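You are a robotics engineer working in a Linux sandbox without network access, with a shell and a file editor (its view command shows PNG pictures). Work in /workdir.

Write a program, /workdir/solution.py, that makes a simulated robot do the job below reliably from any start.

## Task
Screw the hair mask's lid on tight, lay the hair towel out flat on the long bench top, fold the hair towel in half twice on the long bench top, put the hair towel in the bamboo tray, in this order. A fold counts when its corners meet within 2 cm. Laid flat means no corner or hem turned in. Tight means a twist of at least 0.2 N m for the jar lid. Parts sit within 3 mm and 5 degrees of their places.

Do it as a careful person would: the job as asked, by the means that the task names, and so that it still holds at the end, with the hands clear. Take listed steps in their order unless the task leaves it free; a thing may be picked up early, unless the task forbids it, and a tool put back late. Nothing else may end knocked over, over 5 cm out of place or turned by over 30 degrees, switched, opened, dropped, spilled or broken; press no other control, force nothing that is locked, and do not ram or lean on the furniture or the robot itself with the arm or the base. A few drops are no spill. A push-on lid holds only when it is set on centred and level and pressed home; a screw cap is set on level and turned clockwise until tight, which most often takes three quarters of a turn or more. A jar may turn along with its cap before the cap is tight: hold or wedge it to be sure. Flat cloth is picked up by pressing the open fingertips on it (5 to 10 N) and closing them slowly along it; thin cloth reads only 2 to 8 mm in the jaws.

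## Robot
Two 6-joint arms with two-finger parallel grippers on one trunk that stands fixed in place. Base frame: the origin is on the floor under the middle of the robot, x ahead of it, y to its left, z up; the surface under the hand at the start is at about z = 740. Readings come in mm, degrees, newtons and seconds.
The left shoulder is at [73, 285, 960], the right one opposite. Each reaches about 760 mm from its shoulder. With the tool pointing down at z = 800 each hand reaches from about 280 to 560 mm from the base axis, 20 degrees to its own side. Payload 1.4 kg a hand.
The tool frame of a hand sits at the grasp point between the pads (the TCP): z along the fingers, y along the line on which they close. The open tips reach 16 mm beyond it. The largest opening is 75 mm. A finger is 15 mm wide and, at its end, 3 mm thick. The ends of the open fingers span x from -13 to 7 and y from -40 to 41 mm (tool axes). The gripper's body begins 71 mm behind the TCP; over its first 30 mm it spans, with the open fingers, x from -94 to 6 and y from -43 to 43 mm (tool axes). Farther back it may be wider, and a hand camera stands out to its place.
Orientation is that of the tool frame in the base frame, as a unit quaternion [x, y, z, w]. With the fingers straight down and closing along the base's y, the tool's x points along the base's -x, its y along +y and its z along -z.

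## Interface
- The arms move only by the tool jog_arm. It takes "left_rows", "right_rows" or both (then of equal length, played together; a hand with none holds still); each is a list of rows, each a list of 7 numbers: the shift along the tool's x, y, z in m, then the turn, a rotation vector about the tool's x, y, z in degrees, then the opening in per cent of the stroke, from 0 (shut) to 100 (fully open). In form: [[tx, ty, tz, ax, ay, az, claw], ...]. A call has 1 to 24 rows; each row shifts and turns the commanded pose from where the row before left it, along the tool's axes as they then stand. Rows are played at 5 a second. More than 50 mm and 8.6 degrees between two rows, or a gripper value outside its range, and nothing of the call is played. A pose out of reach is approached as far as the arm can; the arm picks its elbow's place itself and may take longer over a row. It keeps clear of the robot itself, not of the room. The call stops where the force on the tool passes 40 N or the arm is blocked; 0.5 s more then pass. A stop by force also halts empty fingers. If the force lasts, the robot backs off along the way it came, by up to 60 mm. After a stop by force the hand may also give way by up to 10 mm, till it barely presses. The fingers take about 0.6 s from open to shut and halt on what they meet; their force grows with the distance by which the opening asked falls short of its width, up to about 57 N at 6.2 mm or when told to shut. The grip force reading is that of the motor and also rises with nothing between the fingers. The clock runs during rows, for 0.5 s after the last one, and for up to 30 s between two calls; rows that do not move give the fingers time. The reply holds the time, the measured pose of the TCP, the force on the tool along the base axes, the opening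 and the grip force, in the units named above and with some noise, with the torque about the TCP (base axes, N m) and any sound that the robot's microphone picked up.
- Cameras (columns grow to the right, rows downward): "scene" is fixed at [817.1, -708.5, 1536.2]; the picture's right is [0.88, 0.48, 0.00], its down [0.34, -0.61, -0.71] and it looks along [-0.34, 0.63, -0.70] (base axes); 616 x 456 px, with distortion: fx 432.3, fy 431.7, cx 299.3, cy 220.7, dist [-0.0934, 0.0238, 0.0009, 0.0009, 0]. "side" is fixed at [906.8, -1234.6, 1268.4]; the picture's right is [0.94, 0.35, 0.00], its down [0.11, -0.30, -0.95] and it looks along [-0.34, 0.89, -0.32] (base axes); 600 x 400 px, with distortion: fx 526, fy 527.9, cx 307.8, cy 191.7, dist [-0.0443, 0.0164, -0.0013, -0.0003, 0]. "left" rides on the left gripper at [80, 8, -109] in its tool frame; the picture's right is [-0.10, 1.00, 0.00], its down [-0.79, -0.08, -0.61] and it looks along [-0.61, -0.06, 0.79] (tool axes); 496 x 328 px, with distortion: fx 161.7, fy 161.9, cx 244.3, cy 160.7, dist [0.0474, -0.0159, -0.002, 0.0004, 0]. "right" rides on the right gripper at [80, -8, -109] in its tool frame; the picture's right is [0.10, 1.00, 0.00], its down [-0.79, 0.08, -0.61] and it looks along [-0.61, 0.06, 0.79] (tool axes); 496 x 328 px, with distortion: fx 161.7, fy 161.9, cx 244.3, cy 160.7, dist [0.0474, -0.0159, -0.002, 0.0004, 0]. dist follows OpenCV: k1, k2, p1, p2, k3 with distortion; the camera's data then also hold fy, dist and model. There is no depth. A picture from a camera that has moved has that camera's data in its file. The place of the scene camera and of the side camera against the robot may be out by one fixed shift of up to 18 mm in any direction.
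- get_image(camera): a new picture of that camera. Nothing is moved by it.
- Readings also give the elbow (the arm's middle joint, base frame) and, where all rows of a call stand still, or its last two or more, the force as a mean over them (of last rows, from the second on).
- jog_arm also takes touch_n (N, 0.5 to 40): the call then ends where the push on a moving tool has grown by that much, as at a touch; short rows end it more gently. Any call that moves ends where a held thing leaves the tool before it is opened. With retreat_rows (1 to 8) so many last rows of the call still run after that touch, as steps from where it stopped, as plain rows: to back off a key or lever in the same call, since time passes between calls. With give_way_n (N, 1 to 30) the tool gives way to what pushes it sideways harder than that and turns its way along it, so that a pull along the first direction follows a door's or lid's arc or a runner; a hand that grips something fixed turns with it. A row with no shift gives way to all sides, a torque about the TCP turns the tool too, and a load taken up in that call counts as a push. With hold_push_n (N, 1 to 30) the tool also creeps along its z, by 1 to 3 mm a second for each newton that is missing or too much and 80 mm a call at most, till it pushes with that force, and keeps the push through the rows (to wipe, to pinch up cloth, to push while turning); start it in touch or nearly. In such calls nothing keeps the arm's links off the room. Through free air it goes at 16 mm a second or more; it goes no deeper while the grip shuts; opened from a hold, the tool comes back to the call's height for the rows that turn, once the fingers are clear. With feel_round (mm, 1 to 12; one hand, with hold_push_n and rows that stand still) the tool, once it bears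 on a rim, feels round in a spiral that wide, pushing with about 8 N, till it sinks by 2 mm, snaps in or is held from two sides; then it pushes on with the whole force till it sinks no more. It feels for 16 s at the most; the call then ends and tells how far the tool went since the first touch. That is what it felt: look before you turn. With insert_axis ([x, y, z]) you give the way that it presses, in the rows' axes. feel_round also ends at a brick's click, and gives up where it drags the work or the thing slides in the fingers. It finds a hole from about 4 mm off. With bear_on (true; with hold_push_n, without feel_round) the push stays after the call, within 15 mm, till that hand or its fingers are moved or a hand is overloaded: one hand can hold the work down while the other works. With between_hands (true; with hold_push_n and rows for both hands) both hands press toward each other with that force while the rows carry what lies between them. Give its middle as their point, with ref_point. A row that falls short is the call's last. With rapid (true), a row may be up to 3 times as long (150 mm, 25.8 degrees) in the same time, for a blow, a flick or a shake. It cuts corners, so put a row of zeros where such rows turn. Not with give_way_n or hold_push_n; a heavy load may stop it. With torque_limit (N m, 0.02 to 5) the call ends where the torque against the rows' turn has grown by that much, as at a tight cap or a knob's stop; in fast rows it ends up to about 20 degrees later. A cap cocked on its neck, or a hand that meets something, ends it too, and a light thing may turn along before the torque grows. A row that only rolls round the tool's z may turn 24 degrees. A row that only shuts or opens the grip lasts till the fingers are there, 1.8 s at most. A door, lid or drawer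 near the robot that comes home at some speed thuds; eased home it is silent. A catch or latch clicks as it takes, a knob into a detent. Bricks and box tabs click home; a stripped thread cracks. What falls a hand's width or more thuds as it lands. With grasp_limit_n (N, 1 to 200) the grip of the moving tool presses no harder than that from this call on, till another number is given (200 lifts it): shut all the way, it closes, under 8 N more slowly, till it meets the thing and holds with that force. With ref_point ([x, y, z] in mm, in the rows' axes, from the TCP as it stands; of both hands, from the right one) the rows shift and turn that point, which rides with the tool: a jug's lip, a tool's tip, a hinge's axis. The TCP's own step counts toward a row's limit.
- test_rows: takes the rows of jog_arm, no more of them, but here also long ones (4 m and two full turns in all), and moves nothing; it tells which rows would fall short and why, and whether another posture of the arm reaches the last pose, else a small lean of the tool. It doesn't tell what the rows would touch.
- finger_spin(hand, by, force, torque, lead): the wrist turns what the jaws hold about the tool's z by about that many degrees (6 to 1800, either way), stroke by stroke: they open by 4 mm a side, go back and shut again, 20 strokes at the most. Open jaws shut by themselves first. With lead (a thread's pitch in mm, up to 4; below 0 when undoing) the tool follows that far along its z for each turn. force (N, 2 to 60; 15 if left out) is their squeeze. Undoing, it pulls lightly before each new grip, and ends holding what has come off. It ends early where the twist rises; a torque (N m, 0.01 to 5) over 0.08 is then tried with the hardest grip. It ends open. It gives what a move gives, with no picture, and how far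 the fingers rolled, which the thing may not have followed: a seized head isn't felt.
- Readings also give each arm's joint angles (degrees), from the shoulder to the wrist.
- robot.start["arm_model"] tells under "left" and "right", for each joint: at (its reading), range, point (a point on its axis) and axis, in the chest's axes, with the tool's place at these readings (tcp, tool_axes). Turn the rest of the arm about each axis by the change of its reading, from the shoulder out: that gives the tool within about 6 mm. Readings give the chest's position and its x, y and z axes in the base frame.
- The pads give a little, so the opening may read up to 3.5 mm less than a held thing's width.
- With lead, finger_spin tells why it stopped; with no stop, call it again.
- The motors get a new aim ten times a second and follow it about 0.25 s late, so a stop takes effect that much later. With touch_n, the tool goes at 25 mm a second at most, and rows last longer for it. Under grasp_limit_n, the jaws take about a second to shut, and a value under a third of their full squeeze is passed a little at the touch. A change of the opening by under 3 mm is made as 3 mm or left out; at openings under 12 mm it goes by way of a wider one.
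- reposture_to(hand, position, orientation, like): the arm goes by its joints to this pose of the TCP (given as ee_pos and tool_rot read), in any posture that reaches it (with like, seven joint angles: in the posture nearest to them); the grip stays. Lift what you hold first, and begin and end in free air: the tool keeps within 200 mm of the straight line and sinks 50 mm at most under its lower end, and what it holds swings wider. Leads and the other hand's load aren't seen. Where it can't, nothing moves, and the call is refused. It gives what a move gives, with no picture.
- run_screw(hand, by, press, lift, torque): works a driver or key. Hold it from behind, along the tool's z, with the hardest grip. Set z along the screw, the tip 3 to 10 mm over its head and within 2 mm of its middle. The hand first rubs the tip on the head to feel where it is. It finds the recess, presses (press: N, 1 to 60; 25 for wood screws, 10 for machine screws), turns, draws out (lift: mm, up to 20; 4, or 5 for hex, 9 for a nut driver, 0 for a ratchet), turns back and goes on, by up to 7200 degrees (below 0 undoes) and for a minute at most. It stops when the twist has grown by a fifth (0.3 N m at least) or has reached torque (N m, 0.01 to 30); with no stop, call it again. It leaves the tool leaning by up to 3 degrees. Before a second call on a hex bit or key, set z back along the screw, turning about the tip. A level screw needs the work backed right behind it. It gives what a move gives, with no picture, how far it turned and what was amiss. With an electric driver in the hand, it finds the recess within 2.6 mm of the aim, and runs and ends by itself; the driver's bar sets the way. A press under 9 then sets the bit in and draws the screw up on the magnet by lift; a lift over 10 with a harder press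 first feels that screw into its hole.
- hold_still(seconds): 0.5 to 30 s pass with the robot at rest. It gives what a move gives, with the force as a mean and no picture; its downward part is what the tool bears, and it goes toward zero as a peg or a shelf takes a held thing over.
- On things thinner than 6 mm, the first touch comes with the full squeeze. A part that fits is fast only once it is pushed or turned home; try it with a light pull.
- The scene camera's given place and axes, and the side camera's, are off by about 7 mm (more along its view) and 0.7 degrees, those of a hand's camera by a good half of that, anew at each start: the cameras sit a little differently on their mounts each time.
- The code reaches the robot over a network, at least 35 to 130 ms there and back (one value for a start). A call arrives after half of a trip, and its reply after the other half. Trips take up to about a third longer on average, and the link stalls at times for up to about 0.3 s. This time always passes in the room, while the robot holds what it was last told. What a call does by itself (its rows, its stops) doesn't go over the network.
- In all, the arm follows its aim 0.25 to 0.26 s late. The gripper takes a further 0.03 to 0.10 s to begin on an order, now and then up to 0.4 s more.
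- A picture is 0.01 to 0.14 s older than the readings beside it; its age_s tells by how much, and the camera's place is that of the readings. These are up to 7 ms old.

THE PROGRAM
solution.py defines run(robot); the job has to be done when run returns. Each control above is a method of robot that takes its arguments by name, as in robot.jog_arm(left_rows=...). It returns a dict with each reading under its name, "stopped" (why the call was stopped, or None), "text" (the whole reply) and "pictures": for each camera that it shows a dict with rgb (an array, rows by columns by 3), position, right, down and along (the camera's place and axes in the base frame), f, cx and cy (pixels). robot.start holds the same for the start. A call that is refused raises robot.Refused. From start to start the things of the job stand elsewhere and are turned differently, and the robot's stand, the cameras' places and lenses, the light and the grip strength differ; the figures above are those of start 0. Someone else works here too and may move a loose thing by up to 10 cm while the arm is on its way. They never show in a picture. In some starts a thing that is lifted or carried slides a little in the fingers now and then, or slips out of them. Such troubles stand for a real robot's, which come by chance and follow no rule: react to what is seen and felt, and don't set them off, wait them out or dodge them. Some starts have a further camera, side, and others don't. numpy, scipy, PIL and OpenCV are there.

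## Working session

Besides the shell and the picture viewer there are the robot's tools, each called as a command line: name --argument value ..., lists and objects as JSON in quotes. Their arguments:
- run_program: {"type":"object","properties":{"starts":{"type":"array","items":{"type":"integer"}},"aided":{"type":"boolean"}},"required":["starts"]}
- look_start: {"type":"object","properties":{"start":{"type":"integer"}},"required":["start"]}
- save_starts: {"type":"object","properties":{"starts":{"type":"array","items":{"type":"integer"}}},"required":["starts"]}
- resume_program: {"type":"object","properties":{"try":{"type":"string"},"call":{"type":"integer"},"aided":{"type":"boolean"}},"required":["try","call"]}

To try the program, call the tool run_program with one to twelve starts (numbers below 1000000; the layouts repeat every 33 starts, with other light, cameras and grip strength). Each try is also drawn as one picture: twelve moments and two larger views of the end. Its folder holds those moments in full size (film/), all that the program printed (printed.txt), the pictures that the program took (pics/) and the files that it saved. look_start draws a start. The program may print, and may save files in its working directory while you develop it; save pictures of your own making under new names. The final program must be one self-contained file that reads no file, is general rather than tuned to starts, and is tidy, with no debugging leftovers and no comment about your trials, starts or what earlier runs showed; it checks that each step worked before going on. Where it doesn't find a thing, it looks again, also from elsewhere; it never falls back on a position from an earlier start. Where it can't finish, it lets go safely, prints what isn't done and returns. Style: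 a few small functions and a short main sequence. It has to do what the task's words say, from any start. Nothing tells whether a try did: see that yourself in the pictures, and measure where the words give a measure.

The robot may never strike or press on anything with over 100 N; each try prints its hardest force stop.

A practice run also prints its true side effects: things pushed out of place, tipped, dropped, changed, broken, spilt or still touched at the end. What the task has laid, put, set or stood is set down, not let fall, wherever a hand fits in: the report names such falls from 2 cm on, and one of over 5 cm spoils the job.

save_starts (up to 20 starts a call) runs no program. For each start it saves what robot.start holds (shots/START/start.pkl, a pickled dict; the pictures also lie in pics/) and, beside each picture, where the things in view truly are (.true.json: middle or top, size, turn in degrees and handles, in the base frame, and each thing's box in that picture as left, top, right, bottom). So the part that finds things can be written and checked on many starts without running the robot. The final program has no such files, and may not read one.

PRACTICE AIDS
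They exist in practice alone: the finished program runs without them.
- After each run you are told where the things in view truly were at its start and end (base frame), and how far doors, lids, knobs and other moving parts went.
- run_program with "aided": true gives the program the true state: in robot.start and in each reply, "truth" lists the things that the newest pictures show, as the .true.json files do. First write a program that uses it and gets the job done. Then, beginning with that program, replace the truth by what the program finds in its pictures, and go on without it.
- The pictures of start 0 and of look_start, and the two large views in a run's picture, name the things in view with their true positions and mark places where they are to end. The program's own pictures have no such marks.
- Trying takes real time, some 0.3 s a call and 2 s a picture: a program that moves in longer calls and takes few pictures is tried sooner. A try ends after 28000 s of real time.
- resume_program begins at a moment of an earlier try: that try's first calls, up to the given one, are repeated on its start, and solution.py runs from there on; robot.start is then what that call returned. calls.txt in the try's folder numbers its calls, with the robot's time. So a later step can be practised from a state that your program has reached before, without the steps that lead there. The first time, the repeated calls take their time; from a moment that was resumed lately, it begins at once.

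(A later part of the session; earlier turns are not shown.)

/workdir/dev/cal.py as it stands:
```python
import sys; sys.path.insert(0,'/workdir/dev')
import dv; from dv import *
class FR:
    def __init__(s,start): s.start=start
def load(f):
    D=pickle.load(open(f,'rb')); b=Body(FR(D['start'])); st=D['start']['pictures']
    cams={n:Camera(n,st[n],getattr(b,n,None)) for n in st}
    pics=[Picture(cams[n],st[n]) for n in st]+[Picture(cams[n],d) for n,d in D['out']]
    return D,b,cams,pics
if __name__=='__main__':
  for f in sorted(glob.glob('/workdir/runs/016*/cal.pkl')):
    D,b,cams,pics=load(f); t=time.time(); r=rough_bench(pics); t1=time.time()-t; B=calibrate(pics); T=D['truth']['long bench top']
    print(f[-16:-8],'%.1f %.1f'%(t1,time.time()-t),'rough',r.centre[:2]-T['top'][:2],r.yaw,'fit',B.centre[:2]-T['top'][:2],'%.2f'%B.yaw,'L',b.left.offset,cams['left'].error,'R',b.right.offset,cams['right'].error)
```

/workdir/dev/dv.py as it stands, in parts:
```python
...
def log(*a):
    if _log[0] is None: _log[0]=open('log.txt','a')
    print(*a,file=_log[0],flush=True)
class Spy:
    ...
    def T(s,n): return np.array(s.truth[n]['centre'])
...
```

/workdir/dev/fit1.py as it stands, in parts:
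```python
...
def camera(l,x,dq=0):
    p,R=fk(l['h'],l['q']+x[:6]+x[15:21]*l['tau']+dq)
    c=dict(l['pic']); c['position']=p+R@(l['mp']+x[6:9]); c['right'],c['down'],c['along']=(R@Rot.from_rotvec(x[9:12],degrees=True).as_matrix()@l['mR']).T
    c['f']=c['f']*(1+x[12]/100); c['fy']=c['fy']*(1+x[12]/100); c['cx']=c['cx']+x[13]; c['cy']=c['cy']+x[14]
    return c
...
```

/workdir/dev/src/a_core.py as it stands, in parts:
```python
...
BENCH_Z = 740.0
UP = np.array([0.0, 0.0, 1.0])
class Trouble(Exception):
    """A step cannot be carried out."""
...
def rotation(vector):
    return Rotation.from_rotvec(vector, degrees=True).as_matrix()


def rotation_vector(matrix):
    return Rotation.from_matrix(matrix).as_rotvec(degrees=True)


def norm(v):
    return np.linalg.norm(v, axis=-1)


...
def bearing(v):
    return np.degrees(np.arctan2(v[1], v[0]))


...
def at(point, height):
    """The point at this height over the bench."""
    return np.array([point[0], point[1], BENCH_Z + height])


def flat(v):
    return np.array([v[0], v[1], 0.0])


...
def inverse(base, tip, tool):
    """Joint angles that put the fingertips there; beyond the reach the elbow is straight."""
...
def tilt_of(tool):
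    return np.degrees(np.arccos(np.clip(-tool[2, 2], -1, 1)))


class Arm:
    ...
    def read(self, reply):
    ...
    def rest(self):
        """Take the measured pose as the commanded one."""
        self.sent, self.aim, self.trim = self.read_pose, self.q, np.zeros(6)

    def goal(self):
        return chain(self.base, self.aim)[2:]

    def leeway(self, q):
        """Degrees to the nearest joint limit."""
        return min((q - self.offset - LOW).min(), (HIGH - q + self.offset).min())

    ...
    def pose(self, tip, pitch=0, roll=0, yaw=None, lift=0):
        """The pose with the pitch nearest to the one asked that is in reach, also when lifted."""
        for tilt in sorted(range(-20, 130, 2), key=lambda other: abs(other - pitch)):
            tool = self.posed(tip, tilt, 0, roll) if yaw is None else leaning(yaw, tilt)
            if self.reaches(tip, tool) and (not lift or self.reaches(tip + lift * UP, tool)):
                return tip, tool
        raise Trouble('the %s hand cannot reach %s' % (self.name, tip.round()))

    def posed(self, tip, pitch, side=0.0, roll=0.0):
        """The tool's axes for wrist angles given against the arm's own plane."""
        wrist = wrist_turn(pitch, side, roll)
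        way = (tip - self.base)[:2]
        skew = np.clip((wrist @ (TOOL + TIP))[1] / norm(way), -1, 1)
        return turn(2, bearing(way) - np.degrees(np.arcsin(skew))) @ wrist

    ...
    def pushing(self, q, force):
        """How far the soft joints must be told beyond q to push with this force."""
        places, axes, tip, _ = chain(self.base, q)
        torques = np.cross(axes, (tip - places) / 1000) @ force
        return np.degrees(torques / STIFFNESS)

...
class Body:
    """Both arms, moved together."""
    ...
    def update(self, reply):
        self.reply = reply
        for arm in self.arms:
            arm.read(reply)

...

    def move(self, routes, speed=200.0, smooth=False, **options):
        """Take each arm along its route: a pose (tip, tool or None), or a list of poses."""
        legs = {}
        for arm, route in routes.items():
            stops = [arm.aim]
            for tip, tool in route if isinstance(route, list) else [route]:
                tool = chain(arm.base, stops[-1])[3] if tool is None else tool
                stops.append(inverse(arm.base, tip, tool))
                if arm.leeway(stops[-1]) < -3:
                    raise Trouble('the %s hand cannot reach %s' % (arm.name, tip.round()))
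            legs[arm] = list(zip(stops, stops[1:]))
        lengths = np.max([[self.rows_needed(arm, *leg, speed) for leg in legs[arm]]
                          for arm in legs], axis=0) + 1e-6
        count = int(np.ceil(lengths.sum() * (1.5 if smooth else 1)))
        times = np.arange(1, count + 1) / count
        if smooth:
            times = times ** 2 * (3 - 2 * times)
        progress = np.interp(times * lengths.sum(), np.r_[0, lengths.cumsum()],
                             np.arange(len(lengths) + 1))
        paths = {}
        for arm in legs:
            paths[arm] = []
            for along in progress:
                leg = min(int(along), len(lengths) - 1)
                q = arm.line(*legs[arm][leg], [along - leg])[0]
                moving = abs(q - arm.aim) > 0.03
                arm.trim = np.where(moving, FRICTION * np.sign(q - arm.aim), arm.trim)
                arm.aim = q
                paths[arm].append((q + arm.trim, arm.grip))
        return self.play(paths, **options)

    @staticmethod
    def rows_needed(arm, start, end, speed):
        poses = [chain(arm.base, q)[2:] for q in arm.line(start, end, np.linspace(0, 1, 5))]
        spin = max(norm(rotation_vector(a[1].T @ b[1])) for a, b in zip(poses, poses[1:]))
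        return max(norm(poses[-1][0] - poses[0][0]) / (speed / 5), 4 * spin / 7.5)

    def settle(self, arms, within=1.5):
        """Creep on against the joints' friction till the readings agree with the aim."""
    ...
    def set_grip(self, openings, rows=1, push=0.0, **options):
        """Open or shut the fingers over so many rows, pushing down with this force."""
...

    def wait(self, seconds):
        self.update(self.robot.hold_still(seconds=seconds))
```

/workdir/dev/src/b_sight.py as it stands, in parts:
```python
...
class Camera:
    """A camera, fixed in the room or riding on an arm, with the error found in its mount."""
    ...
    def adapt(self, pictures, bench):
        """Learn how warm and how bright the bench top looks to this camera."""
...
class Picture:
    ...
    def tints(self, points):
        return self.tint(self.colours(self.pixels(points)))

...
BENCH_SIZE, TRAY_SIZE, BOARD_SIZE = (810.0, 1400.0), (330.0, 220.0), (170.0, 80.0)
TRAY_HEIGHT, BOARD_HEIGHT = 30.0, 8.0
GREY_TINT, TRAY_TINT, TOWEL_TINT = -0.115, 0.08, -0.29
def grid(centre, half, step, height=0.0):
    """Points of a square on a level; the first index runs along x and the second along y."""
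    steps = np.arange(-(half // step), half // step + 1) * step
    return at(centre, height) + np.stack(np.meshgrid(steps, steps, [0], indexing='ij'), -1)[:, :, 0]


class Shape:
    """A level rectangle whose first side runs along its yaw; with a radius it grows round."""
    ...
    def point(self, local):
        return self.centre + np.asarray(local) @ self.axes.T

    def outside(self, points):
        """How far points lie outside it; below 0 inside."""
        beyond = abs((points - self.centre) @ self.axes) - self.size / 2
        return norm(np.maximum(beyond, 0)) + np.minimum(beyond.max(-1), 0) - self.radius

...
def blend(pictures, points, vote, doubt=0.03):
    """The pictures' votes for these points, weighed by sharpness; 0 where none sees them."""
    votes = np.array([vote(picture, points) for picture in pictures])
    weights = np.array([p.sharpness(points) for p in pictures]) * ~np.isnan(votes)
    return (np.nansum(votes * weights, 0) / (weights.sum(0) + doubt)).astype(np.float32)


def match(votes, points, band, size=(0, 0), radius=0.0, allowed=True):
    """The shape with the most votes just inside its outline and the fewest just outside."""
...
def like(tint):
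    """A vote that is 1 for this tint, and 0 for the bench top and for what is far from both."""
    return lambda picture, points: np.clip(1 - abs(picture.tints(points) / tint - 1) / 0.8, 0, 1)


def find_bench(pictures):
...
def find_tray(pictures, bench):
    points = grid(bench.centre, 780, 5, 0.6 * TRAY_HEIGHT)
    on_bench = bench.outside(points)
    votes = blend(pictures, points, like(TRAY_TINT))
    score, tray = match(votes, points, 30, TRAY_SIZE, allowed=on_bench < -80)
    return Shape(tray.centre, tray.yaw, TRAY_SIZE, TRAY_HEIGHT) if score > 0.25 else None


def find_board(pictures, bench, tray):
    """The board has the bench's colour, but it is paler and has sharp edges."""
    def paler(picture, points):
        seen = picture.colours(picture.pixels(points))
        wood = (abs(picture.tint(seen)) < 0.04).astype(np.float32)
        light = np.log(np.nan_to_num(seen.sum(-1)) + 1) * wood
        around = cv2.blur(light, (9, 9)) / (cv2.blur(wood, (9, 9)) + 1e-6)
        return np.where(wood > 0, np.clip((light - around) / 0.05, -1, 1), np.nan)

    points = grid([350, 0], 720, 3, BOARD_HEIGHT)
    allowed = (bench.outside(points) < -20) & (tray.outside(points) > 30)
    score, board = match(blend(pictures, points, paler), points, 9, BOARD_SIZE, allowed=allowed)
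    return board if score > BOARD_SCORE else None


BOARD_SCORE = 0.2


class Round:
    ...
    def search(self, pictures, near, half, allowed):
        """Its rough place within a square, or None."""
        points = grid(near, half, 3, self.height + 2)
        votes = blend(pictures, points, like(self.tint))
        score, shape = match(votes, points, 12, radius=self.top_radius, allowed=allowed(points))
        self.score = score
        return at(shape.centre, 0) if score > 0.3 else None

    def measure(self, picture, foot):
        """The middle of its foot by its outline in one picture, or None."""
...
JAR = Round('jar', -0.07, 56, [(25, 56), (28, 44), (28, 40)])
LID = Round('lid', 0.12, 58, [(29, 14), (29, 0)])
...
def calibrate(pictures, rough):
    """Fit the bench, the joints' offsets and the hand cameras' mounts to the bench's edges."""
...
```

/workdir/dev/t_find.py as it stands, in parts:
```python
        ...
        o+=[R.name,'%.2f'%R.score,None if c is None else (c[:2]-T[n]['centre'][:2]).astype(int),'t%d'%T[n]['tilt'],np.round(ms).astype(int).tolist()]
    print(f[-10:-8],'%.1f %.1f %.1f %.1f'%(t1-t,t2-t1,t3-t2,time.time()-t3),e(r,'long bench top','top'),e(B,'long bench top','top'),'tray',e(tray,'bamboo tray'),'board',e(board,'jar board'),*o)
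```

View /tmp/a.png

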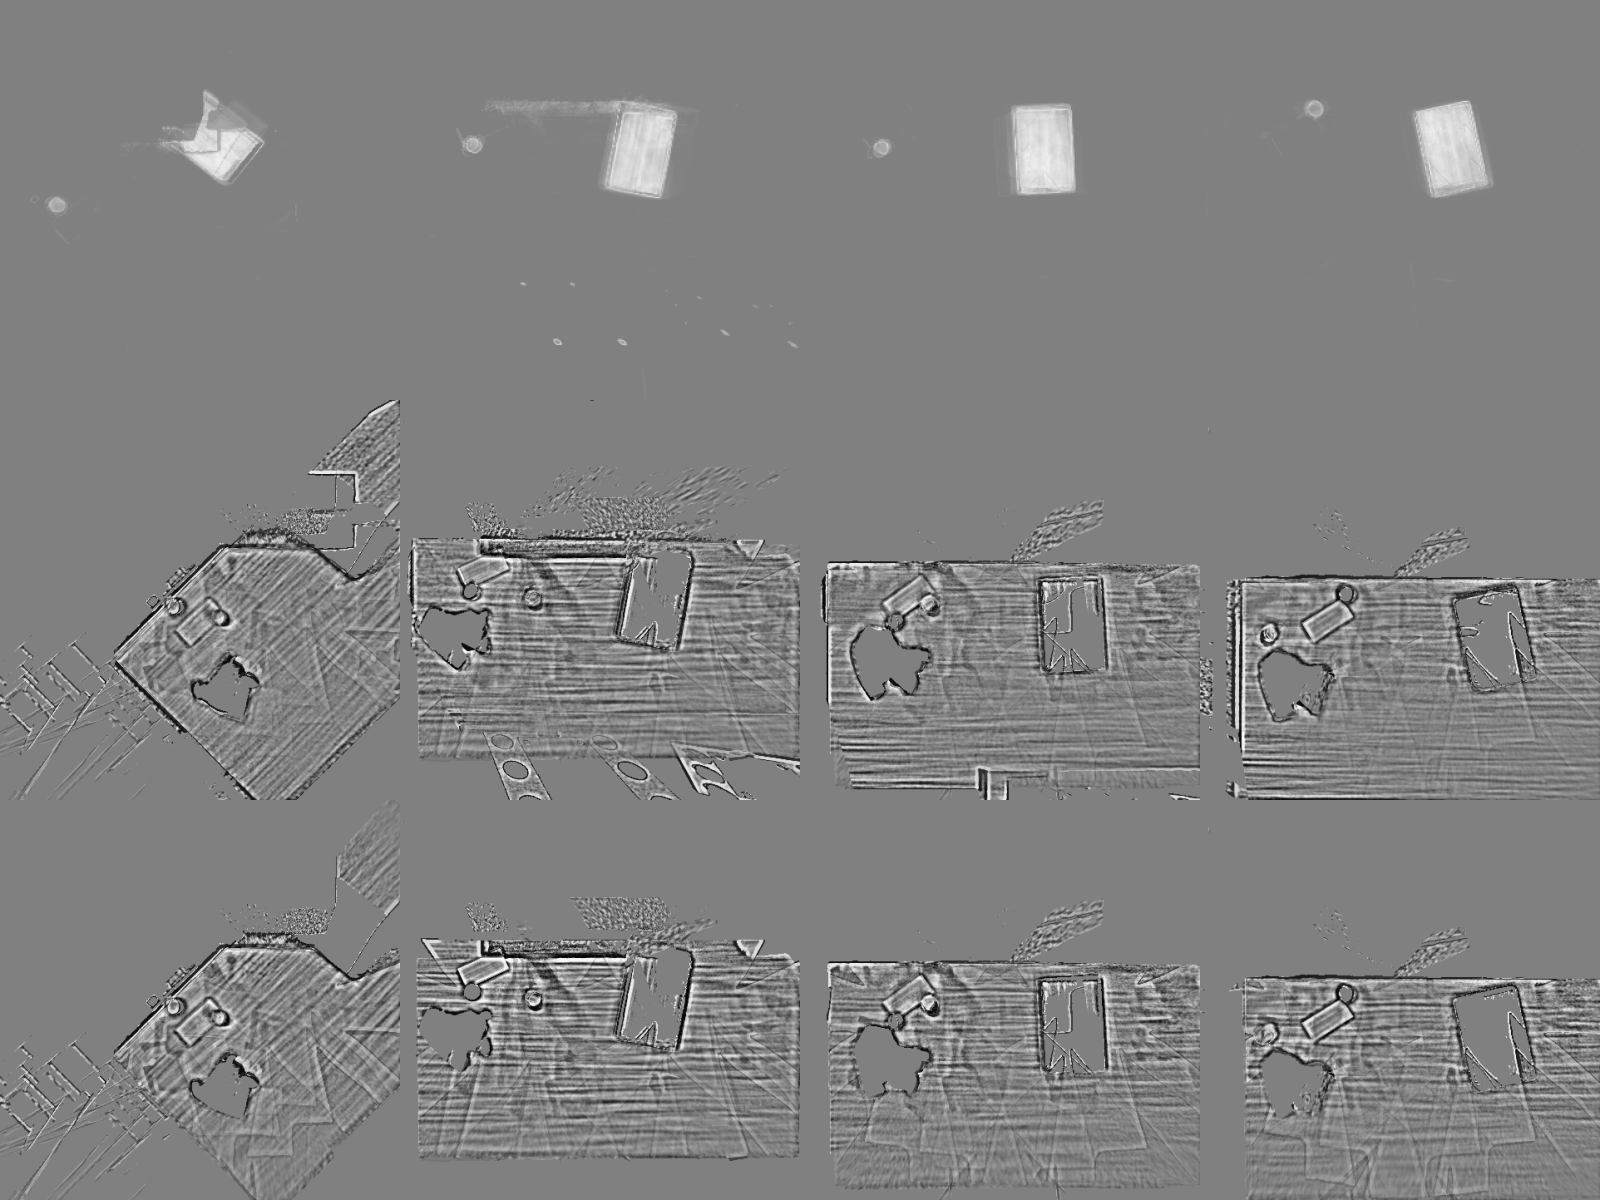

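```bash
cd /workdir; python3 - <<'E'
s=open('dev/src/b_sight.py').read()
s=s.replace('''    """A vote that is 1 for this tint, and 0 for the bench top and for what is far from both."""
    return lambda picture, points: np.clip(1 - abs(picture.tints(points) / tint - 1) / 0.8, 0, 1)''','''    """A vote that is 1 for this tint, and -1 for the bench top and for what is far from both."""
    return lambda picture, points: np.clip(1.4 - 3 * abs(picture.tints(points) / tint - 1), -1, 1)''')
s=s.replace("if score > 0.25 else None","if score > 0.5 else None").replace("if score > 0.3 else None","if score > 0.6 else None")
s=s.replace('''    allowed = (bench.outside(points) < -20) & (tray.outside(points) > 30)
    score, board = match(blend(pictures, points, paler), points, 9, BOARD_SIZE, allowed=allowed)''','''    votes = blend([picture for picture in pictures if picture.camera.arm], points, paler)
    votes *= (bench.outside(points) < -15) & (tray.outside(points) > 30)
    score, board = match(votes, points, 9, BOARD_SIZE)
    board.score = score''').replace("(light - around) / 0.05","(light - around) / 0.07")
open('dev/src/b_sight.py','w').write(s)
E
sed -i "s/'board',e(board,'jar board')/'board %.2f'%board.score,e(board,'jar board')/" dev/t_find.py
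python3 dev/t_find.py 'runs/016*/cal.pkl'
cat > /tmp/t.py <<'E'
import sys; sys.path.insert(0,'/workdir/dev')
from dv import *
L,R=Arm('left'),Arm('right')
for h in (150,180,200):
  print('h',h)
  for x in range(300,521,40):
    print(x,' '.join('%4d/%3d'%(R.leeway(inverse(R.base,at([x,y],h+28),R.posed(at([x,y],h+28),0))),L.leeway(inverse(L.base,at([x,y],h),L.posed(at([x,y],h),90)))) for y in range(-240,41,40)))
E
python3 /tmp/t.py
```

```text
10 1.9 0.9 2.1 3.0 [15 10 -1] [ 2 -1  0] tray [-2  7 -8] board 0.67 [ 0  1 -3] jar 0.92 [0 2] t0 [[-3, -5], [-4, -6]] lid 1.03 [-1  2] t0 [[0, 5], [0, 2]]
14 1.9 1.0 2.3 3.1 [-11 -19  -2] [ 1 -3  0] tray [1 6 3] board 1.15 [-2 -3  0] jar 1.15 [-2 -2] t0 [[-1, -3]] lid 1.35 [-1  0] t10 [[-1, -3], [-2, -2]]
17 2.0 1.0 2.0 3.1 [ -7 -15   0] [-1 -2  0] tray [ 6  1 -1] board 0.86 [-1 -1  2] jar 1.13 [ 1 -1] t0 [[2, -1], [3, -1], [-1, 0], [3, -2]] lid 1.20 [ 2 -1] t10 [[2, -1], [4, -2], [3, -3], [0, -4]]
t2 2.0 1.0 2.1 3.0 [ 3 -3  0] [1 5 0] tray [-3  3  0] board 1.03 [0 2 0] jar 1.14 [0 3] t0 [[-1, 1], [0, 1]] lid 1.27 [-1  0] t9 [[0, 0], [-1, 3], [1, 4]]
20 2.0 1.0 2.1 3.0 [-13  13   0] [-1 -4  0] tray [-5  7  0] board 1.09 [-5 -3  1] jar 0.96 [-12   1] t0 [[-8, -3]] lid 1.12 [-5  2] t0 [[-8, -3], [1, -4]]
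26 2.1 1.0 2.1 3.0 [-11 -19   0] [2 1 0] tray [ 7  2 -1] board 1.27 [0 1 0] jar 1.08 [2 1] t0 [[3, 0], [3, 1]] lid 1.29 [2 0] t0 [[3, 1], [2, 0], [2, 1]]
t6 1.9 0.9 2.2 2.8 [  5 -33  -2] [-3 -2  0] tray [ 0  0 -1] board 0.68 [-4  0 -2] jar 1.00 [1 5] t11 [[-3, 2], [-3, 6], [0, 7]] lid 1.21 [ 0 -4] t10 [[-6, -1], [-2, -5]]
t7 1.9 1.0 2.0 3.0 [ 3 -1  0] [ 1 -3  0] tray [-1  7  2] board 0.96 [-2 -2 -2] jar 1.17 [-3 -7] t13 [[-5, -4], [-4, -6]] lid 1.29 [-2 -4] t9 [[-1, -2], [0, -3]]
h 150
300   20/ 13   20/  7   19/  1   18/ -4   16/-11   14/-17    9/-26    3/-37
340   19/ 15   18/ 10   17/  4   16/ -1   13/ -6   10/-12    4/-19   -5/-26
380   16/ 19   16/ 13   14/  8   12/  2    9/ -2    4/ -7   -4/-13  -13/-18
420   12/ 22   11/ 17    9/ 11    6/  6    1/  1   -7/ -2  -13/ -7  -12/-12
460    6/ 27    4/ 21    1/ 16   -4/ 11  -14/  6  -13/  2  -12/ -1  -11/ -5
500   -7/ 32  -14/ 26  -14/ 20  -13/ 15  -12/ 11  -12/  7  -11/  3  -10/  0
h 180
300   14/ 18   13/ 13   13/  8   12/  3   10/ -1    7/ -6    2/-11   -5/-17
340   12/ 20   12/ 15   11/ 10    9/  6    7/  1    3/ -2   -3/ -7  -18/-11
380   10/ 23    9/ 18    7/ 13    5/  9    2/  4   -3/  0  -18/ -3  -16/ -6
420    5/ 27    4/ 22    2/ 17   -1/ 12   -7/  8  -17/  4  -16/  1  -15/ -2
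460   -1/ 31   -3/ 25   -8/ 21  -18/ 16  -17/ 12  -16/  8  -15/  5  -14/  2
500  -17/ 35  -17/ 30  -17/ 25  -16/ 20  -15/ 16  -14/ 13  -14/  9  -13/  6
h 200
300    9/ 21    9/ 17    8/ 12    7/  8    5/  5    2/  2   -2/ -1  -12/ -8
340    8/ 24    7/ 19    6/ 15    4/ 11    2/  7   -1/  4   -9/  1  -20/ -1
380    5/ 27    4/ 22    3/ 17    0/ 13   -3/ 10  -10/  7  -20/  4  -18/  1
420    1/ 30    0/ 25   -2/ 21   -7/ 17  -18/ 13  -19/ 10  -18/  7  -17/  4
460   -7/ 34  -10/ 29  -20/ 24  -20/ 20  -19/ 16  -18/ 13  -17/ 10  -16/  8
500  -19/ 38  -19/ 33  -18/ 28  -18/ 24  -17/ 20  -16/ 17  -15/ 14  -14/ 11
```

```bash
cd /workdir; python3 - <<'E'
s=open('dev/src/b_sight.py').read()
s=s.replace("    board.score = score\n","").replace("score > BOARD_SCORE else None\n\n\nBOARD_SCORE = 0.2\n","score > 0.4 else None\n").replace("        self.score = score\n","")
open('dev/src/b_sight.py','w').write(s)
s=open('dev/src/a_core.py').read()
s=s.replace('''    def wait(self''','''    def press(self, arms, force):
        """Bear down with this force, without any other motion."""
        self.set_grip({arm: arm.grip for arm in arms}, 2, force)

    def wait(self''')
s=s.replace("def move(self, routes, speed=200.0, smooth=False, **options):","def move(self, routes, speed=200.0, smooth=False, push=0.0, spin=37.5, **options):")
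s=s.replace("self.rows_needed(arm, *leg, speed)","self.rows_needed(arm, *leg, speed, spin)")
s=s.replace("paths[arm].append((q + arm.trim, arm.grip))","paths[arm].append((q + arm.trim + arm.pushing(q, -push * UP), arm.grip))")
s=s.replace('''    def rows_needed(arm, start, end, speed):''','''    def rows_needed(arm, start, end, speed, spin):''')
s=s.replace('''        spin = max(norm(rotation_vector(a[1].T @ b[1])) for a, b in zip(poses, poses[1:]))
        return max(norm(poses[-1][0] - poses[0][0]) / (speed / 5), 4 * spin / 7.5)''','''        angle = 4 * max(norm(rotation_vector(a[1].T @ b[1])) for a, b in zip(poses, poses[1:]))
        return 5 * max(norm(poses[-1][0] - poses[0][0]) / speed, angle / spin)''')
open('dev/src/a_core.py','w').write(s)
E
cat > dev/src/c_room.py <<'E'


# ------------------------------------------------------------------ the room

# Places (x, y to the arm's own side, height) with pitch and roll from which a hand views the bench.
VIEWS = [(300, 310, 215, 0, 0), (430, 330, 200, 3, 0), (400, 430, 170, 0, 75),
         (430, 170, 170, 0, -75), (600, 160, 130, 45, 0), (400, 160, 220, 6, 20),
         (560, 330, 300, 60, -40)]


class Room:
    """The robot and what it has found out about its bench."""

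    def __init__(self, robot):
        self.robot, self.body = robot, Body(robot)
        self.cameras = {name: Camera(name, data, getattr(self.body, name, None))
                        for name, data in robot.start['pictures'].items()}
        self.places = {}

    def look(self, name):
        return Picture(self.cameras[name], self.robot.get_image(camera=name)['pictures'][name])

    def tour(self, views):
        """Pictures of both hands from these views, and of the room's cameras."""
        pictures = []
        for x, y, height, pitch, roll in views:
            self.body.move({arm: arm.pose(at([x, y * arm.sign], height), pitch, roll * arm.sign)
                            for arm in self.body.arms}, speed=240)
            pictures += [self.look(arm.name) for arm in self.body.arms]
        return pictures + [self.look(name) for name, camera in self.cameras.items() if not camera.arm]

    def survey(self):
        """Calibrate the arms and find the things on the bench."""
        pictures = [Picture(self.cameras[name], data) for name, data in self.robot.start['pictures'].items()]
        pictures += self.tour(VIEWS)
        self.bench = calibrate([p for p in pictures if p.camera.arm], find_bench(pictures))
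        self.body.update(self.body.reply)
        for arm in self.body.arms:
            arm.aim = arm.aim + arm.offset
        for camera in self.cameras.values():
            camera.adapt(pictures, self.bench)
        self.take_stock(pictures)

    def take_stock(self, pictures):
        self.tray = find_tray(pictures, self.bench)
        self.board = find_board(pictures, self.bench, self.tray)
        self.heap = find_heap(pictures, self.bench)
        for thing in JAR, LID:
            self.places[thing] = thing.search(pictures, self.bench.centre, 780, self.is_open)

    def is_open(self, points):
        return (self.bench.outside(points) < 0) & (self.tray.outside(points) > 0)

    def support(self, point, radius):
        """The height at which a round thing rests there: on the board, partly on it, or off it."""
        return BOARD_HEIGHT * np.clip(0.6 - self.board.outside(point) / radius * 0.6, 0, 1)

    def clearance(self, points, but=None):
        """The distance from these points to the nearest thing that stands on the bench."""
        things = [Shape(place, radius=thing.width / 2) for thing, place in self.places.items() if thing is not but]
        return np.min([shape.outside(points) for shape in things + [self.tray, self.heap]], 0)

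    def free_spot(self, arm, wish, thing, room=75):
        """The clear, flat spot nearest to the wish where this hand can stand upright."""
        points = grid(arm.base, 420, 10).reshape(-1, 3)
        free = np.min([self.clearance(points, thing), self.board.outside(points) + 10,
                       20 - self.bench.outside(points)], 0)
        reach = abs(norm(points[:, :2] - arm.base[:2]) - 355)
        cost = norm(points - at(wish, 0)) + 20 * np.maximum(room - free, 0) + 1e4 * (reach > 50)
        return points[cost.argmin()]


def find_heap(pictures, bench):
    points = grid(bench.centre, 780, 5, 10)
    blue = blend(pictures, points, like(TOWEL_TINT)) * (bench.outside(points) < 0) > 0
    count, labels, stats, _ = cv2.connectedComponentsWithStats(blue.astype(np.uint8))
    inside = points[labels == 1 + stats[1:, cv2.CC_STAT_AREA].argmax()]
    centre, size, yaw = cv2.minAreaRect(inside[:, :2].astype(np.float32))
    return Shape(centre, yaw, size)
E
cat > dev/src/d_jar.py <<'E'


# ------------------------------------------------------------------- the jar

HOVER = 95.0
GRIP_HEIGHTS = {JAR: 16.0, LID: 2.5}
FIRST_ROLL = 100.0


def round_grasp(room, arm, thing):
    """The tool's axes and the fingertips' height that suit a round thing where it stands."""
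    foot, best = room.places[thing], (np.inf, None, None)
    for turned in range(-100, 101, 10):
        yaw = bearing(foot - arm.base) + turned
        fingers = Shape(foot, yaw).point([[[x, side * y] for x in (-8, 12) for y in (28, 44)] for side in (-1, 1)])
        under = BOARD_HEIGHT * (room.board.outside(fingers).min(1) < 3)
        height = max(under.max() + 2, room.support(foot, thing.width / 2) * (thing is JAR) + GRIP_HEIGHTS[thing])
        try:
            tool = arm.pose(at(foot, height), yaw=yaw, lift=70)[1]
        except Trouble:
            continue
        cost = (abs(turned) / 30 + tilt_of(tool) + max(0, 20 - room.clearance(fingers, thing).min())
                + (thing is LID) * (2 * np.ptp(under) + under.max()))
        if cost < best[0]:
            best = cost, tool, height
    if best[1] is None:
        raise Trouble('the %s is out of reach' % thing.name)
    return best[1:]


def spot(room, arm, thing):
    """Where the hand's camera shows the thing now, or None."""
    picture = room.look(arm.name)
    rough = thing.search([picture], room.places[thing], 140, room.is_open)
    return rough is not None and thing.measure(picture, at(rough, room.support(rough, thing.width / 2)))


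def pick_up(room, arm, thing):
    """Hover till the thing shows right under the hand, grip it and lift it."""
    body = room.body
    for _ in range(8):
        tool, height = round_grasp(room, arm, thing)
        arm.grip = 75
        body.move({arm: arm.pose(at(room.places[thing], HOVER), tilt_of(tool), yaw=bearing(tool[:, 1]) - 90)})
        seen = spot(room, arm, thing)
        log('seen',thing.name,seen,ERR(thing,seen),'height',height,'tilt',tilt_of(tool))
        if seen is None or seen is False:
            room.take_stock(room.tour(VIEWS))
            continue
        moved, room.places[thing] = norm(flat(seen - room.places[thing])), seen
        if moved > 12:
            continue
        body.move({arm: [(at(seen, height + 70), tool), (at(seen, height), tool)]}, speed=120)
        body.settle([arm])
        body.set_grip({arm: 0}, 5)
        REL('gripped',arm,thing)
        body.move({arm: (at(seen, height + 70), tool)})
        if abs(arm.gap - thing.width) < 6:
            return height - room.support(seen, thing.width / 2)
        body.move({arm: (at(seen, height), tool)})
        body.set_grip({arm: 75}, 3)
        body.move({arm: (at(seen, height + 70), tool)})
    raise Trouble('the %s could not be picked up' % thing.name)


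def upright(arm, point, height, roll):
    return at(point, height), arm.posed(at(point, height), 0, 0, roll)


def set_down(room, arm, thing, spot, height, roll):
    """Carry the thing, held at this height over its foot, to the spot and let go of it there."""
    body, tilt = room.body, tilt_of(arm.goal()[1])
    yaw = bearing(spot - arm.base) + roll
    body.move({arm: arm.pose(at(spot, height + 70), tilt, yaw=yaw)})
    body.move({arm: arm.pose(at(spot, height - 2), tilt, yaw=yaw)}, speed=80)
    body.press([arm], 2)
    body.set_grip({arm: 75}, 4)
    room.places[thing] = spot
    REL('set',arm,thing)


def centre(room, arm, thing):
    """Centre the thing under the upright hand by gripping it from two sides; ends holding it."""
    body, spot, height = room.body, room.places[thing], GRIP_HEIGHTS[thing]
    for roll in FIRST_ROLL - 90, FIRST_ROLL:
        body.set_grip({arm: 75}, 3)
        body.move({arm: upright(arm, spot, height + 2, roll)})
        body.settle([arm], 1.0)
        if thing is LID and roll == FIRST_ROLL:
            body.press([arm], 4)
            floor = arm.tip[2] - BENCH_Z
            log('floor',floor)
            body.move({arm: upright(arm, spot, floor + height + 0.5, roll)})
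            body.settle([arm], 1.0)
        body.set_grip({arm: 0}, 6)
        REL('centred',arm,thing)
    return arm.tip
E
cat > dev/jp.py <<'E'
from dv import *
import dv
N={JAR:'hair mask jar',LID:'jar lid'}
G={}
def ERR(t,s): return None if s is None or s is False else (s-G['S'].T(N[t]))[:2]
def REL(tag,a,t):
    S=G['S']; T=S.truth[N[t]]; log(tag,t.name,'gap',a.gap,'obj-tip',S.T(N[t])-a.tip,'tilt',T['tilt'],'tip',a.tip-[0,0,740],'miss',a.tip-a.goal()[0])
dv.ERR=ERR; dv.REL=REL
def LJ(tag,a):
    S=G['S']; j,l=S.truth['hair mask jar'],S.truth['jar lid']
    log(tag,'[%d]'%S.n,'lid-jar',S.T('jar lid')-S.T('hair mask jar'),'tilts',l['tilt'],j['tilt'],'yaws',l['yaw'],j['yaw'],'jar',j['centre'],'tip',a.tip-[0,0,740],'roll %.1f'%a.q[5],'F',a.force,'Tz %.2f'%a.torque[2],'gap',a.gap)
E
cat > solution.py <<'E'
import sys; sys.path.insert(0,'/workdir/dev')
from jp import *
def job(S):
    room=Room(S); b=room.body; L,R=b.arms; room.survey()
    log('survey',S.t,R.offset,L.offset,room.places[JAR],room.places[LID])
    b.move({L:L.pose(at([330,250],200),30),R:R.pose(at([400,-300],170))})
    h=pick_up(room,R,JAR); W=room.free_spot(R,[350,-80],JAR); set_down(room,R,JAR,W,h,10)
    J=centre(room,R,JAR).copy(); b.set_grip({R:75},4); REL('left',R,JAR); b.move({R:upright(R,W,HOVER,FIRST_ROLL)}); S.get_image(camera='right')
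    h=pick_up(room,R,LID); W2=room.free_spot(R,W,LID,60); set_down(room,R,LID,W2,h,10)
    t=centre(room,R,LID); z=t[2]-740
    b.move({R:[upright(R,W2,85,100),upright(R,J,85,100)]}); S.get_image(camera='right')
    b.move({R:upright(R,J,z+60,100)},speed=60); b.settle([R],.8); LJ('over',R); S.get_image(camera='right')
    b.move({R:upright(R,J,z+50.5,100)},speed=30); b.press([R],4); LJ('on 4',R); b.press([R],15); LJ('on 15',R)
    for k in range(2):
        for r in (35,-35,-100):
            b.move({R:upright(R,J,z+49.5,r)},push=15); LJ('turn',R)
        if k==0:
            b.press([R],0); b.set_grip({R:75},3); LJ('open',R); b.move({R:upright(R,J,z+50,100)}); b.settle([R]); b.set_grip({R:0},4); b.press([R],15); LJ('again',R)
    b.press([R],0); b.set_grip({R:75},3); b.move({R:upright(R,J,z+49,20)}); b.settle([R]); b.set_grip({R:0},4)
    M=at([350,-150],165); p=M+UP*(z+48-12)
    tool=L.posed(M,90); 
    b.move({R:[upright(R,J,120,20),upright(R,p,p[2]-740,20)],L:[L.pose(at([330,100],200),60),L.pose(M-tool[:,2]*80,90)]}); b.settle([R]); LJ('up',R); S.get_image(camera='left')
    b.move({L:(M+tool[:,2]*8,tool)},speed=100); b.settle([L]); b.set_grip({L:0},5); LJ('held',R); log('left',L.gap,L.tip,L.force); S.get_image(camera='left');S.get_image(camera='scene')
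    for k in range(4):
        ok=b.move({R:upright(R,p,p[2]-740,-105)},spin=20,torque_limit=0.3); LJ('tight %s'%ok,R); log('  Ltorque',L.torque*10)
        if not ok: break
        b.set_grip({R:75},3); b.move({R:upright(R,p,p[2]-740,20)}); b.set_grip({R:0},4)
    r=R.q[5]
    for k in range(3):
        r-=3
        if r<-112: break
        b.move({R:upright(R,p,p[2]-740,r)},spin=10); LJ('more %.1f'%r,R); log('  Ltorque',L.torque*10)
    R.rest(); b.set_grip({R:0,L:75},3); b.move({L:L.pose(M-tool[:,2]*80,90)}); b.move({L:L.pose(at([330,250],200),30)})
    set_down(room,R,JAR,W,z+48,0); b.move({R:upright(R,W,150,0)}); LJ('end',R); log('time',S.t)
def run(robot):
    S=Spy(robot); G['S']=S
    try: job(S)
    except Exception as e:
        import traceback; log(traceback.format_exc())
E
cat > dev/fake.py <<'E'
"""kinematic stand-in for the robot: replays pictures, to catch plain errors and reach failures"""
from dv import *
class Fake:
    class Refused(Exception): pass
    def __init__(s,start):
        s.start=start; s.r={k:v for k,v in start.items() if k!='pictures'}; s.r['stopped']=None; s.t=0
    def jog_arm(s,left_rows=None,right_rows=None,**k):
        if left_rows and right_rows: assert len(left_rows)==len(right_rows)
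        for n,rows in(('left',left_rows),('right',right_rows)):
            if not rows: continue
            assert len(rows)<=24
            p=np.array(s.r[n+'_ee_pos']); R=Rotation.from_quat(s.r[n+'_tool_rot']).as_matrix()
            for r in rows: p=p+R@r[:3]*1000; R=R@rotation(r[3:6])
            s.r[n+'_ee_pos']=p; s.r[n+'_tool_rot']=Rotation.from_matrix(R).as_quat(); s.r[n+'_finger_gap']=max(r[6]*.75,s.hold)
        s.t+=len(left_rows or right_rows)/5+.6; s.r['time_s']=s.t
        return dict(s.r)
    hold=56
    def hold_still(s,seconds): return dict(s.r)
    def get_image(s,camera): return {'pictures':{camera:s.start['pictures'][camera]}}
E
cat > /tmp/t.py <<'E'
import sys; sys.path.insert(0,'/workdir/dev'); sys.path.insert(0,'/workdir')
import os; os.chdir('/tmp')
import solution, dv; from fake import *; import jp
dv.log=jp.log=solution.log=lambda *a:None
for f in sorted(glob.glob('/workdir/runs/016*/cal.pkl')):
    D=pickle.load(open(f,'rb')); F=Fake(D['start']); out=iter(D['out']); g=F.get_image
    def gi(camera):
        n,d=next(out,(None,None)); return {'pictures':{camera:d}} if n==camera else g(camera)
    F.get_image=gi; dv.spot=lambda room,arm,t:room.places[t]
    S=Spy(F); jp.G['S']=S; S.truth=D['truth']; solution.job(S); print(f,F.t)
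E
python3 /tmp/t.py
```

```text
/workdir/runs/016_start10/cal.pkl 238.8
/workdir/runs/016_start14/cal.pkl 244.20000000000007
/workdir/runs/016_start17/cal.pkl 236.79999999999998
/workdir/runs/016_start2/cal.pkl 238.0
/workdir/runs/016_start20/cal.pkl 237.4
/workdir/runs/016_start26/cal.pkl 236.0
/workdir/runs/016_start6/cal.pkl 237.79999999999998
/workdir/runs/016_start7/cal.pkl 237.2
```

run_program --starts '[6,7,10,20]' --aided true

```text
start 6: the program ran to its end; ended at 251 s after 161 calls; force stops 0; side effects: none; picture: runs/017_start6/film.png
truly, at the start (base frame, mm): hair mask jar middle [367.0, -255.0, 772.0], turned 108.0 degrees; jar lid middle [429.0, -374.0, 752.0], turned 3.0 degrees; hair towel middle [578.0, -392.0, 758.0], its own corners [[571.0, -257.0, 744.0], [678.0, -325.0, 743.0], [705.0, -454.0, 758.0], [491.0, -472.0, 744.0]], 36% lying open; long bench top top [635.0, 85.0, 740.0], turned -90.0 degrees; towel basket top [437.0, 258.0, 745.0], turned -87.0 degrees; jar board middle [345.0, -330.0, 744.0], turned -54.0 degrees; bamboo tray middle [437.0, 258.0, 755.0], turned -87.0 degrees
truly, at the end (base frame, mm): hair mask jar middle [389.0, -130.0, 768.0], turned 126.0 degrees; jar lid middle [315.0, -148.0, 747.0], turned -110.0 degrees; hair towel middle [578.0, -392.0, 758.0], its own corners [[571.0, -257.0, 744.0], [678.0, -325.0, 743.0], [705.0, -454.0, 757.0], [491.0, -472.0, 744.0]], 36% lying open; long bench top top [635.0, 85.0, 740.0], turned -90.0 degrees; towel basket top [437.0, 258.0, 745.0], turned -87.0 degrees; bamboo tray middle [437.0, 258.0, 755.0], turned -87.0 degrees; jar board middle [345.0, -330.0, 744.0], turned -54.0 degrees

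start 7: the program ran to its end; ended at 249 s after 145 calls; force stops 0; side effects: mask lid on the floor; picture: runs/017_start7/film.png
truly, at the start (base frame, mm): hair mask jar middle [389.0, -421.0, 773.0], turned -7.0 degrees; jar lid middle [499.0, -373.0, 751.0], turned 109.0 degrees; hair towel middle [638.0, -408.0, 761.0], its own corners [[611.0, -291.0, 743.0], [724.0, -343.0, 743.0], [709.0, -355.0, 757.0], [580.0, -502.0, 743.0]], 27% lying open; long bench top top [685.0, 85.0, 740.0], turned -90.0 degrees; towel basket top [492.0, 235.0, 745.0], turned -90.0 degrees; jar board middle [412.0, -355.0, 744.0], turned -58.0 degrees; bamboo tray middle [492.0, 235.0, 755.0], turned -90.0 degrees
truly, at the end (base frame, mm): hair mask jar middle [288.0, -74.0, 768.0], turned -103.0 degrees; jar lid middle [256.0, -49.0, 7.0], turned -61.0 degrees; hair towel middle [638.0, -408.0, 761.0], its own corners [[611.0, -291.0, 743.0], [724.0, -343.0, 743.0], [709.0, -355.0, 757.0], [580.0, -502.0, 743.0]], 27% lying open; long bench top top [685.0, 85.0, 740.0], turned -90.0 degrees; towel basket top [492.0, 235.0, 745.0], turned -90.0 degrees; bamboo tray middle [492.0, 235.0, 755.0], turned -90.0 degrees; jar board middle [411.0, -352.0, 744.0], turned -57.0 degrees

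start 10: the program ran to its end; ended at 257 s after 156 calls; force stops 0; side effects: none; picture: runs/017_start10/film.png
truly, at the start (base frame, mm): hair mask jar middle [414.0, 65.0, 776.0], turned -121.0 degrees; jar lid middle [377.0, -88.0, 747.0], turned 45.0 degrees; hair towel middle [666.0, 90.0, 762.0], its own corners [[552.0, 134.0, 743.0], [663.0, 196.0, 743.0], [671.0, 181.0, 752.0], [705.0, -10.0, 743.0]], 27% lying open; long bench top top [353.0, 474.0, 740.0], turned -45.0 degrees; towel basket top [97.0, 501.0, 745.0], turned -38.0 degrees; jar board middle [431.0, -1.0, 744.0], turned -47.0 degrees; bamboo tray middle [97.0, 501.0, 755.0], turned -38.0 degrees
truly, at the end (base frame, mm): hair mask jar middle [320.0, 77.0, 768.0], turned 3.0 degrees; jar lid middle [180.0, -65.0, 53.0], turned -135.0 degrees; hair towel middle [666.0, 90.0, 762.0], its own corners [[552.0, 134.0, 743.0], [663.0, 196.0, 743.0], [671.0, 181.0, 752.0], [705.0, -10.0, 743.0]], 27% lying open; long bench top top [353.0, 474.0, 740.0], turned -45.0 degrees; towel basket top [97.0, 501.0, 745.0], turned -38.0 degrees; jar board middle [435.0, 4.0, 744.0], turned -52.0 degrees; bamboo tray middle [97.0, 501.0, 755.0], turned -38.0 degrees

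start 20: the program ran to its end; ended at 184 s after 130 calls; force stops 0; side effects: none; picture: runs/017_start20/film.png
truly, at the start (base frame, mm): hair mask jar middle [508.0, -315.0, 768.0], turned 44.0 degrees; jar lid middle [423.0, -421.0, 747.0], turned -12.0 degrees; hair towel middle [628.0, -422.0, 758.0], its own corners [[577.0, -303.0, 743.0], [701.0, -337.0, 743.0], [751.0, -413.0, 758.0], [574.0, -522.0, 743.0]], 35% lying open; long bench top top [685.0, 135.0, 740.0], turned -90.0 degrees; towel basket top [514.0, 314.0, 745.0], turned -96.0 degrees; jar board middle [379.0, -276.0, 744.0], turned -89.0 degrees
truly, at the end (base frame, mm): hair mask jar middle [368.0, -84.0, 768.0], turned 172.0 degrees; jar lid middle [328.0, -19.0, 747.0], turned -69.0 degrees; hair towel middle [628.0, -422.0, 758.0], its own corners [[577.0, -303.0, 743.0], [701.0, -337.0, 743.0], [751.0, -413.0, 758.0], [574.0, -522.0, 743.0]], 35% lying open; long bench top top [685.0, 135.0, 740.0], turned -90.0 degrees; towel basket top [514.0, 314.0, 745.0], turned -96.0 degrees; jar board middle [379.0, -276.0, 744.0], turned -89.0 degrees; bamboo tray middle [514.0, 314.0, 755.0], turned -96.0 degrees
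```

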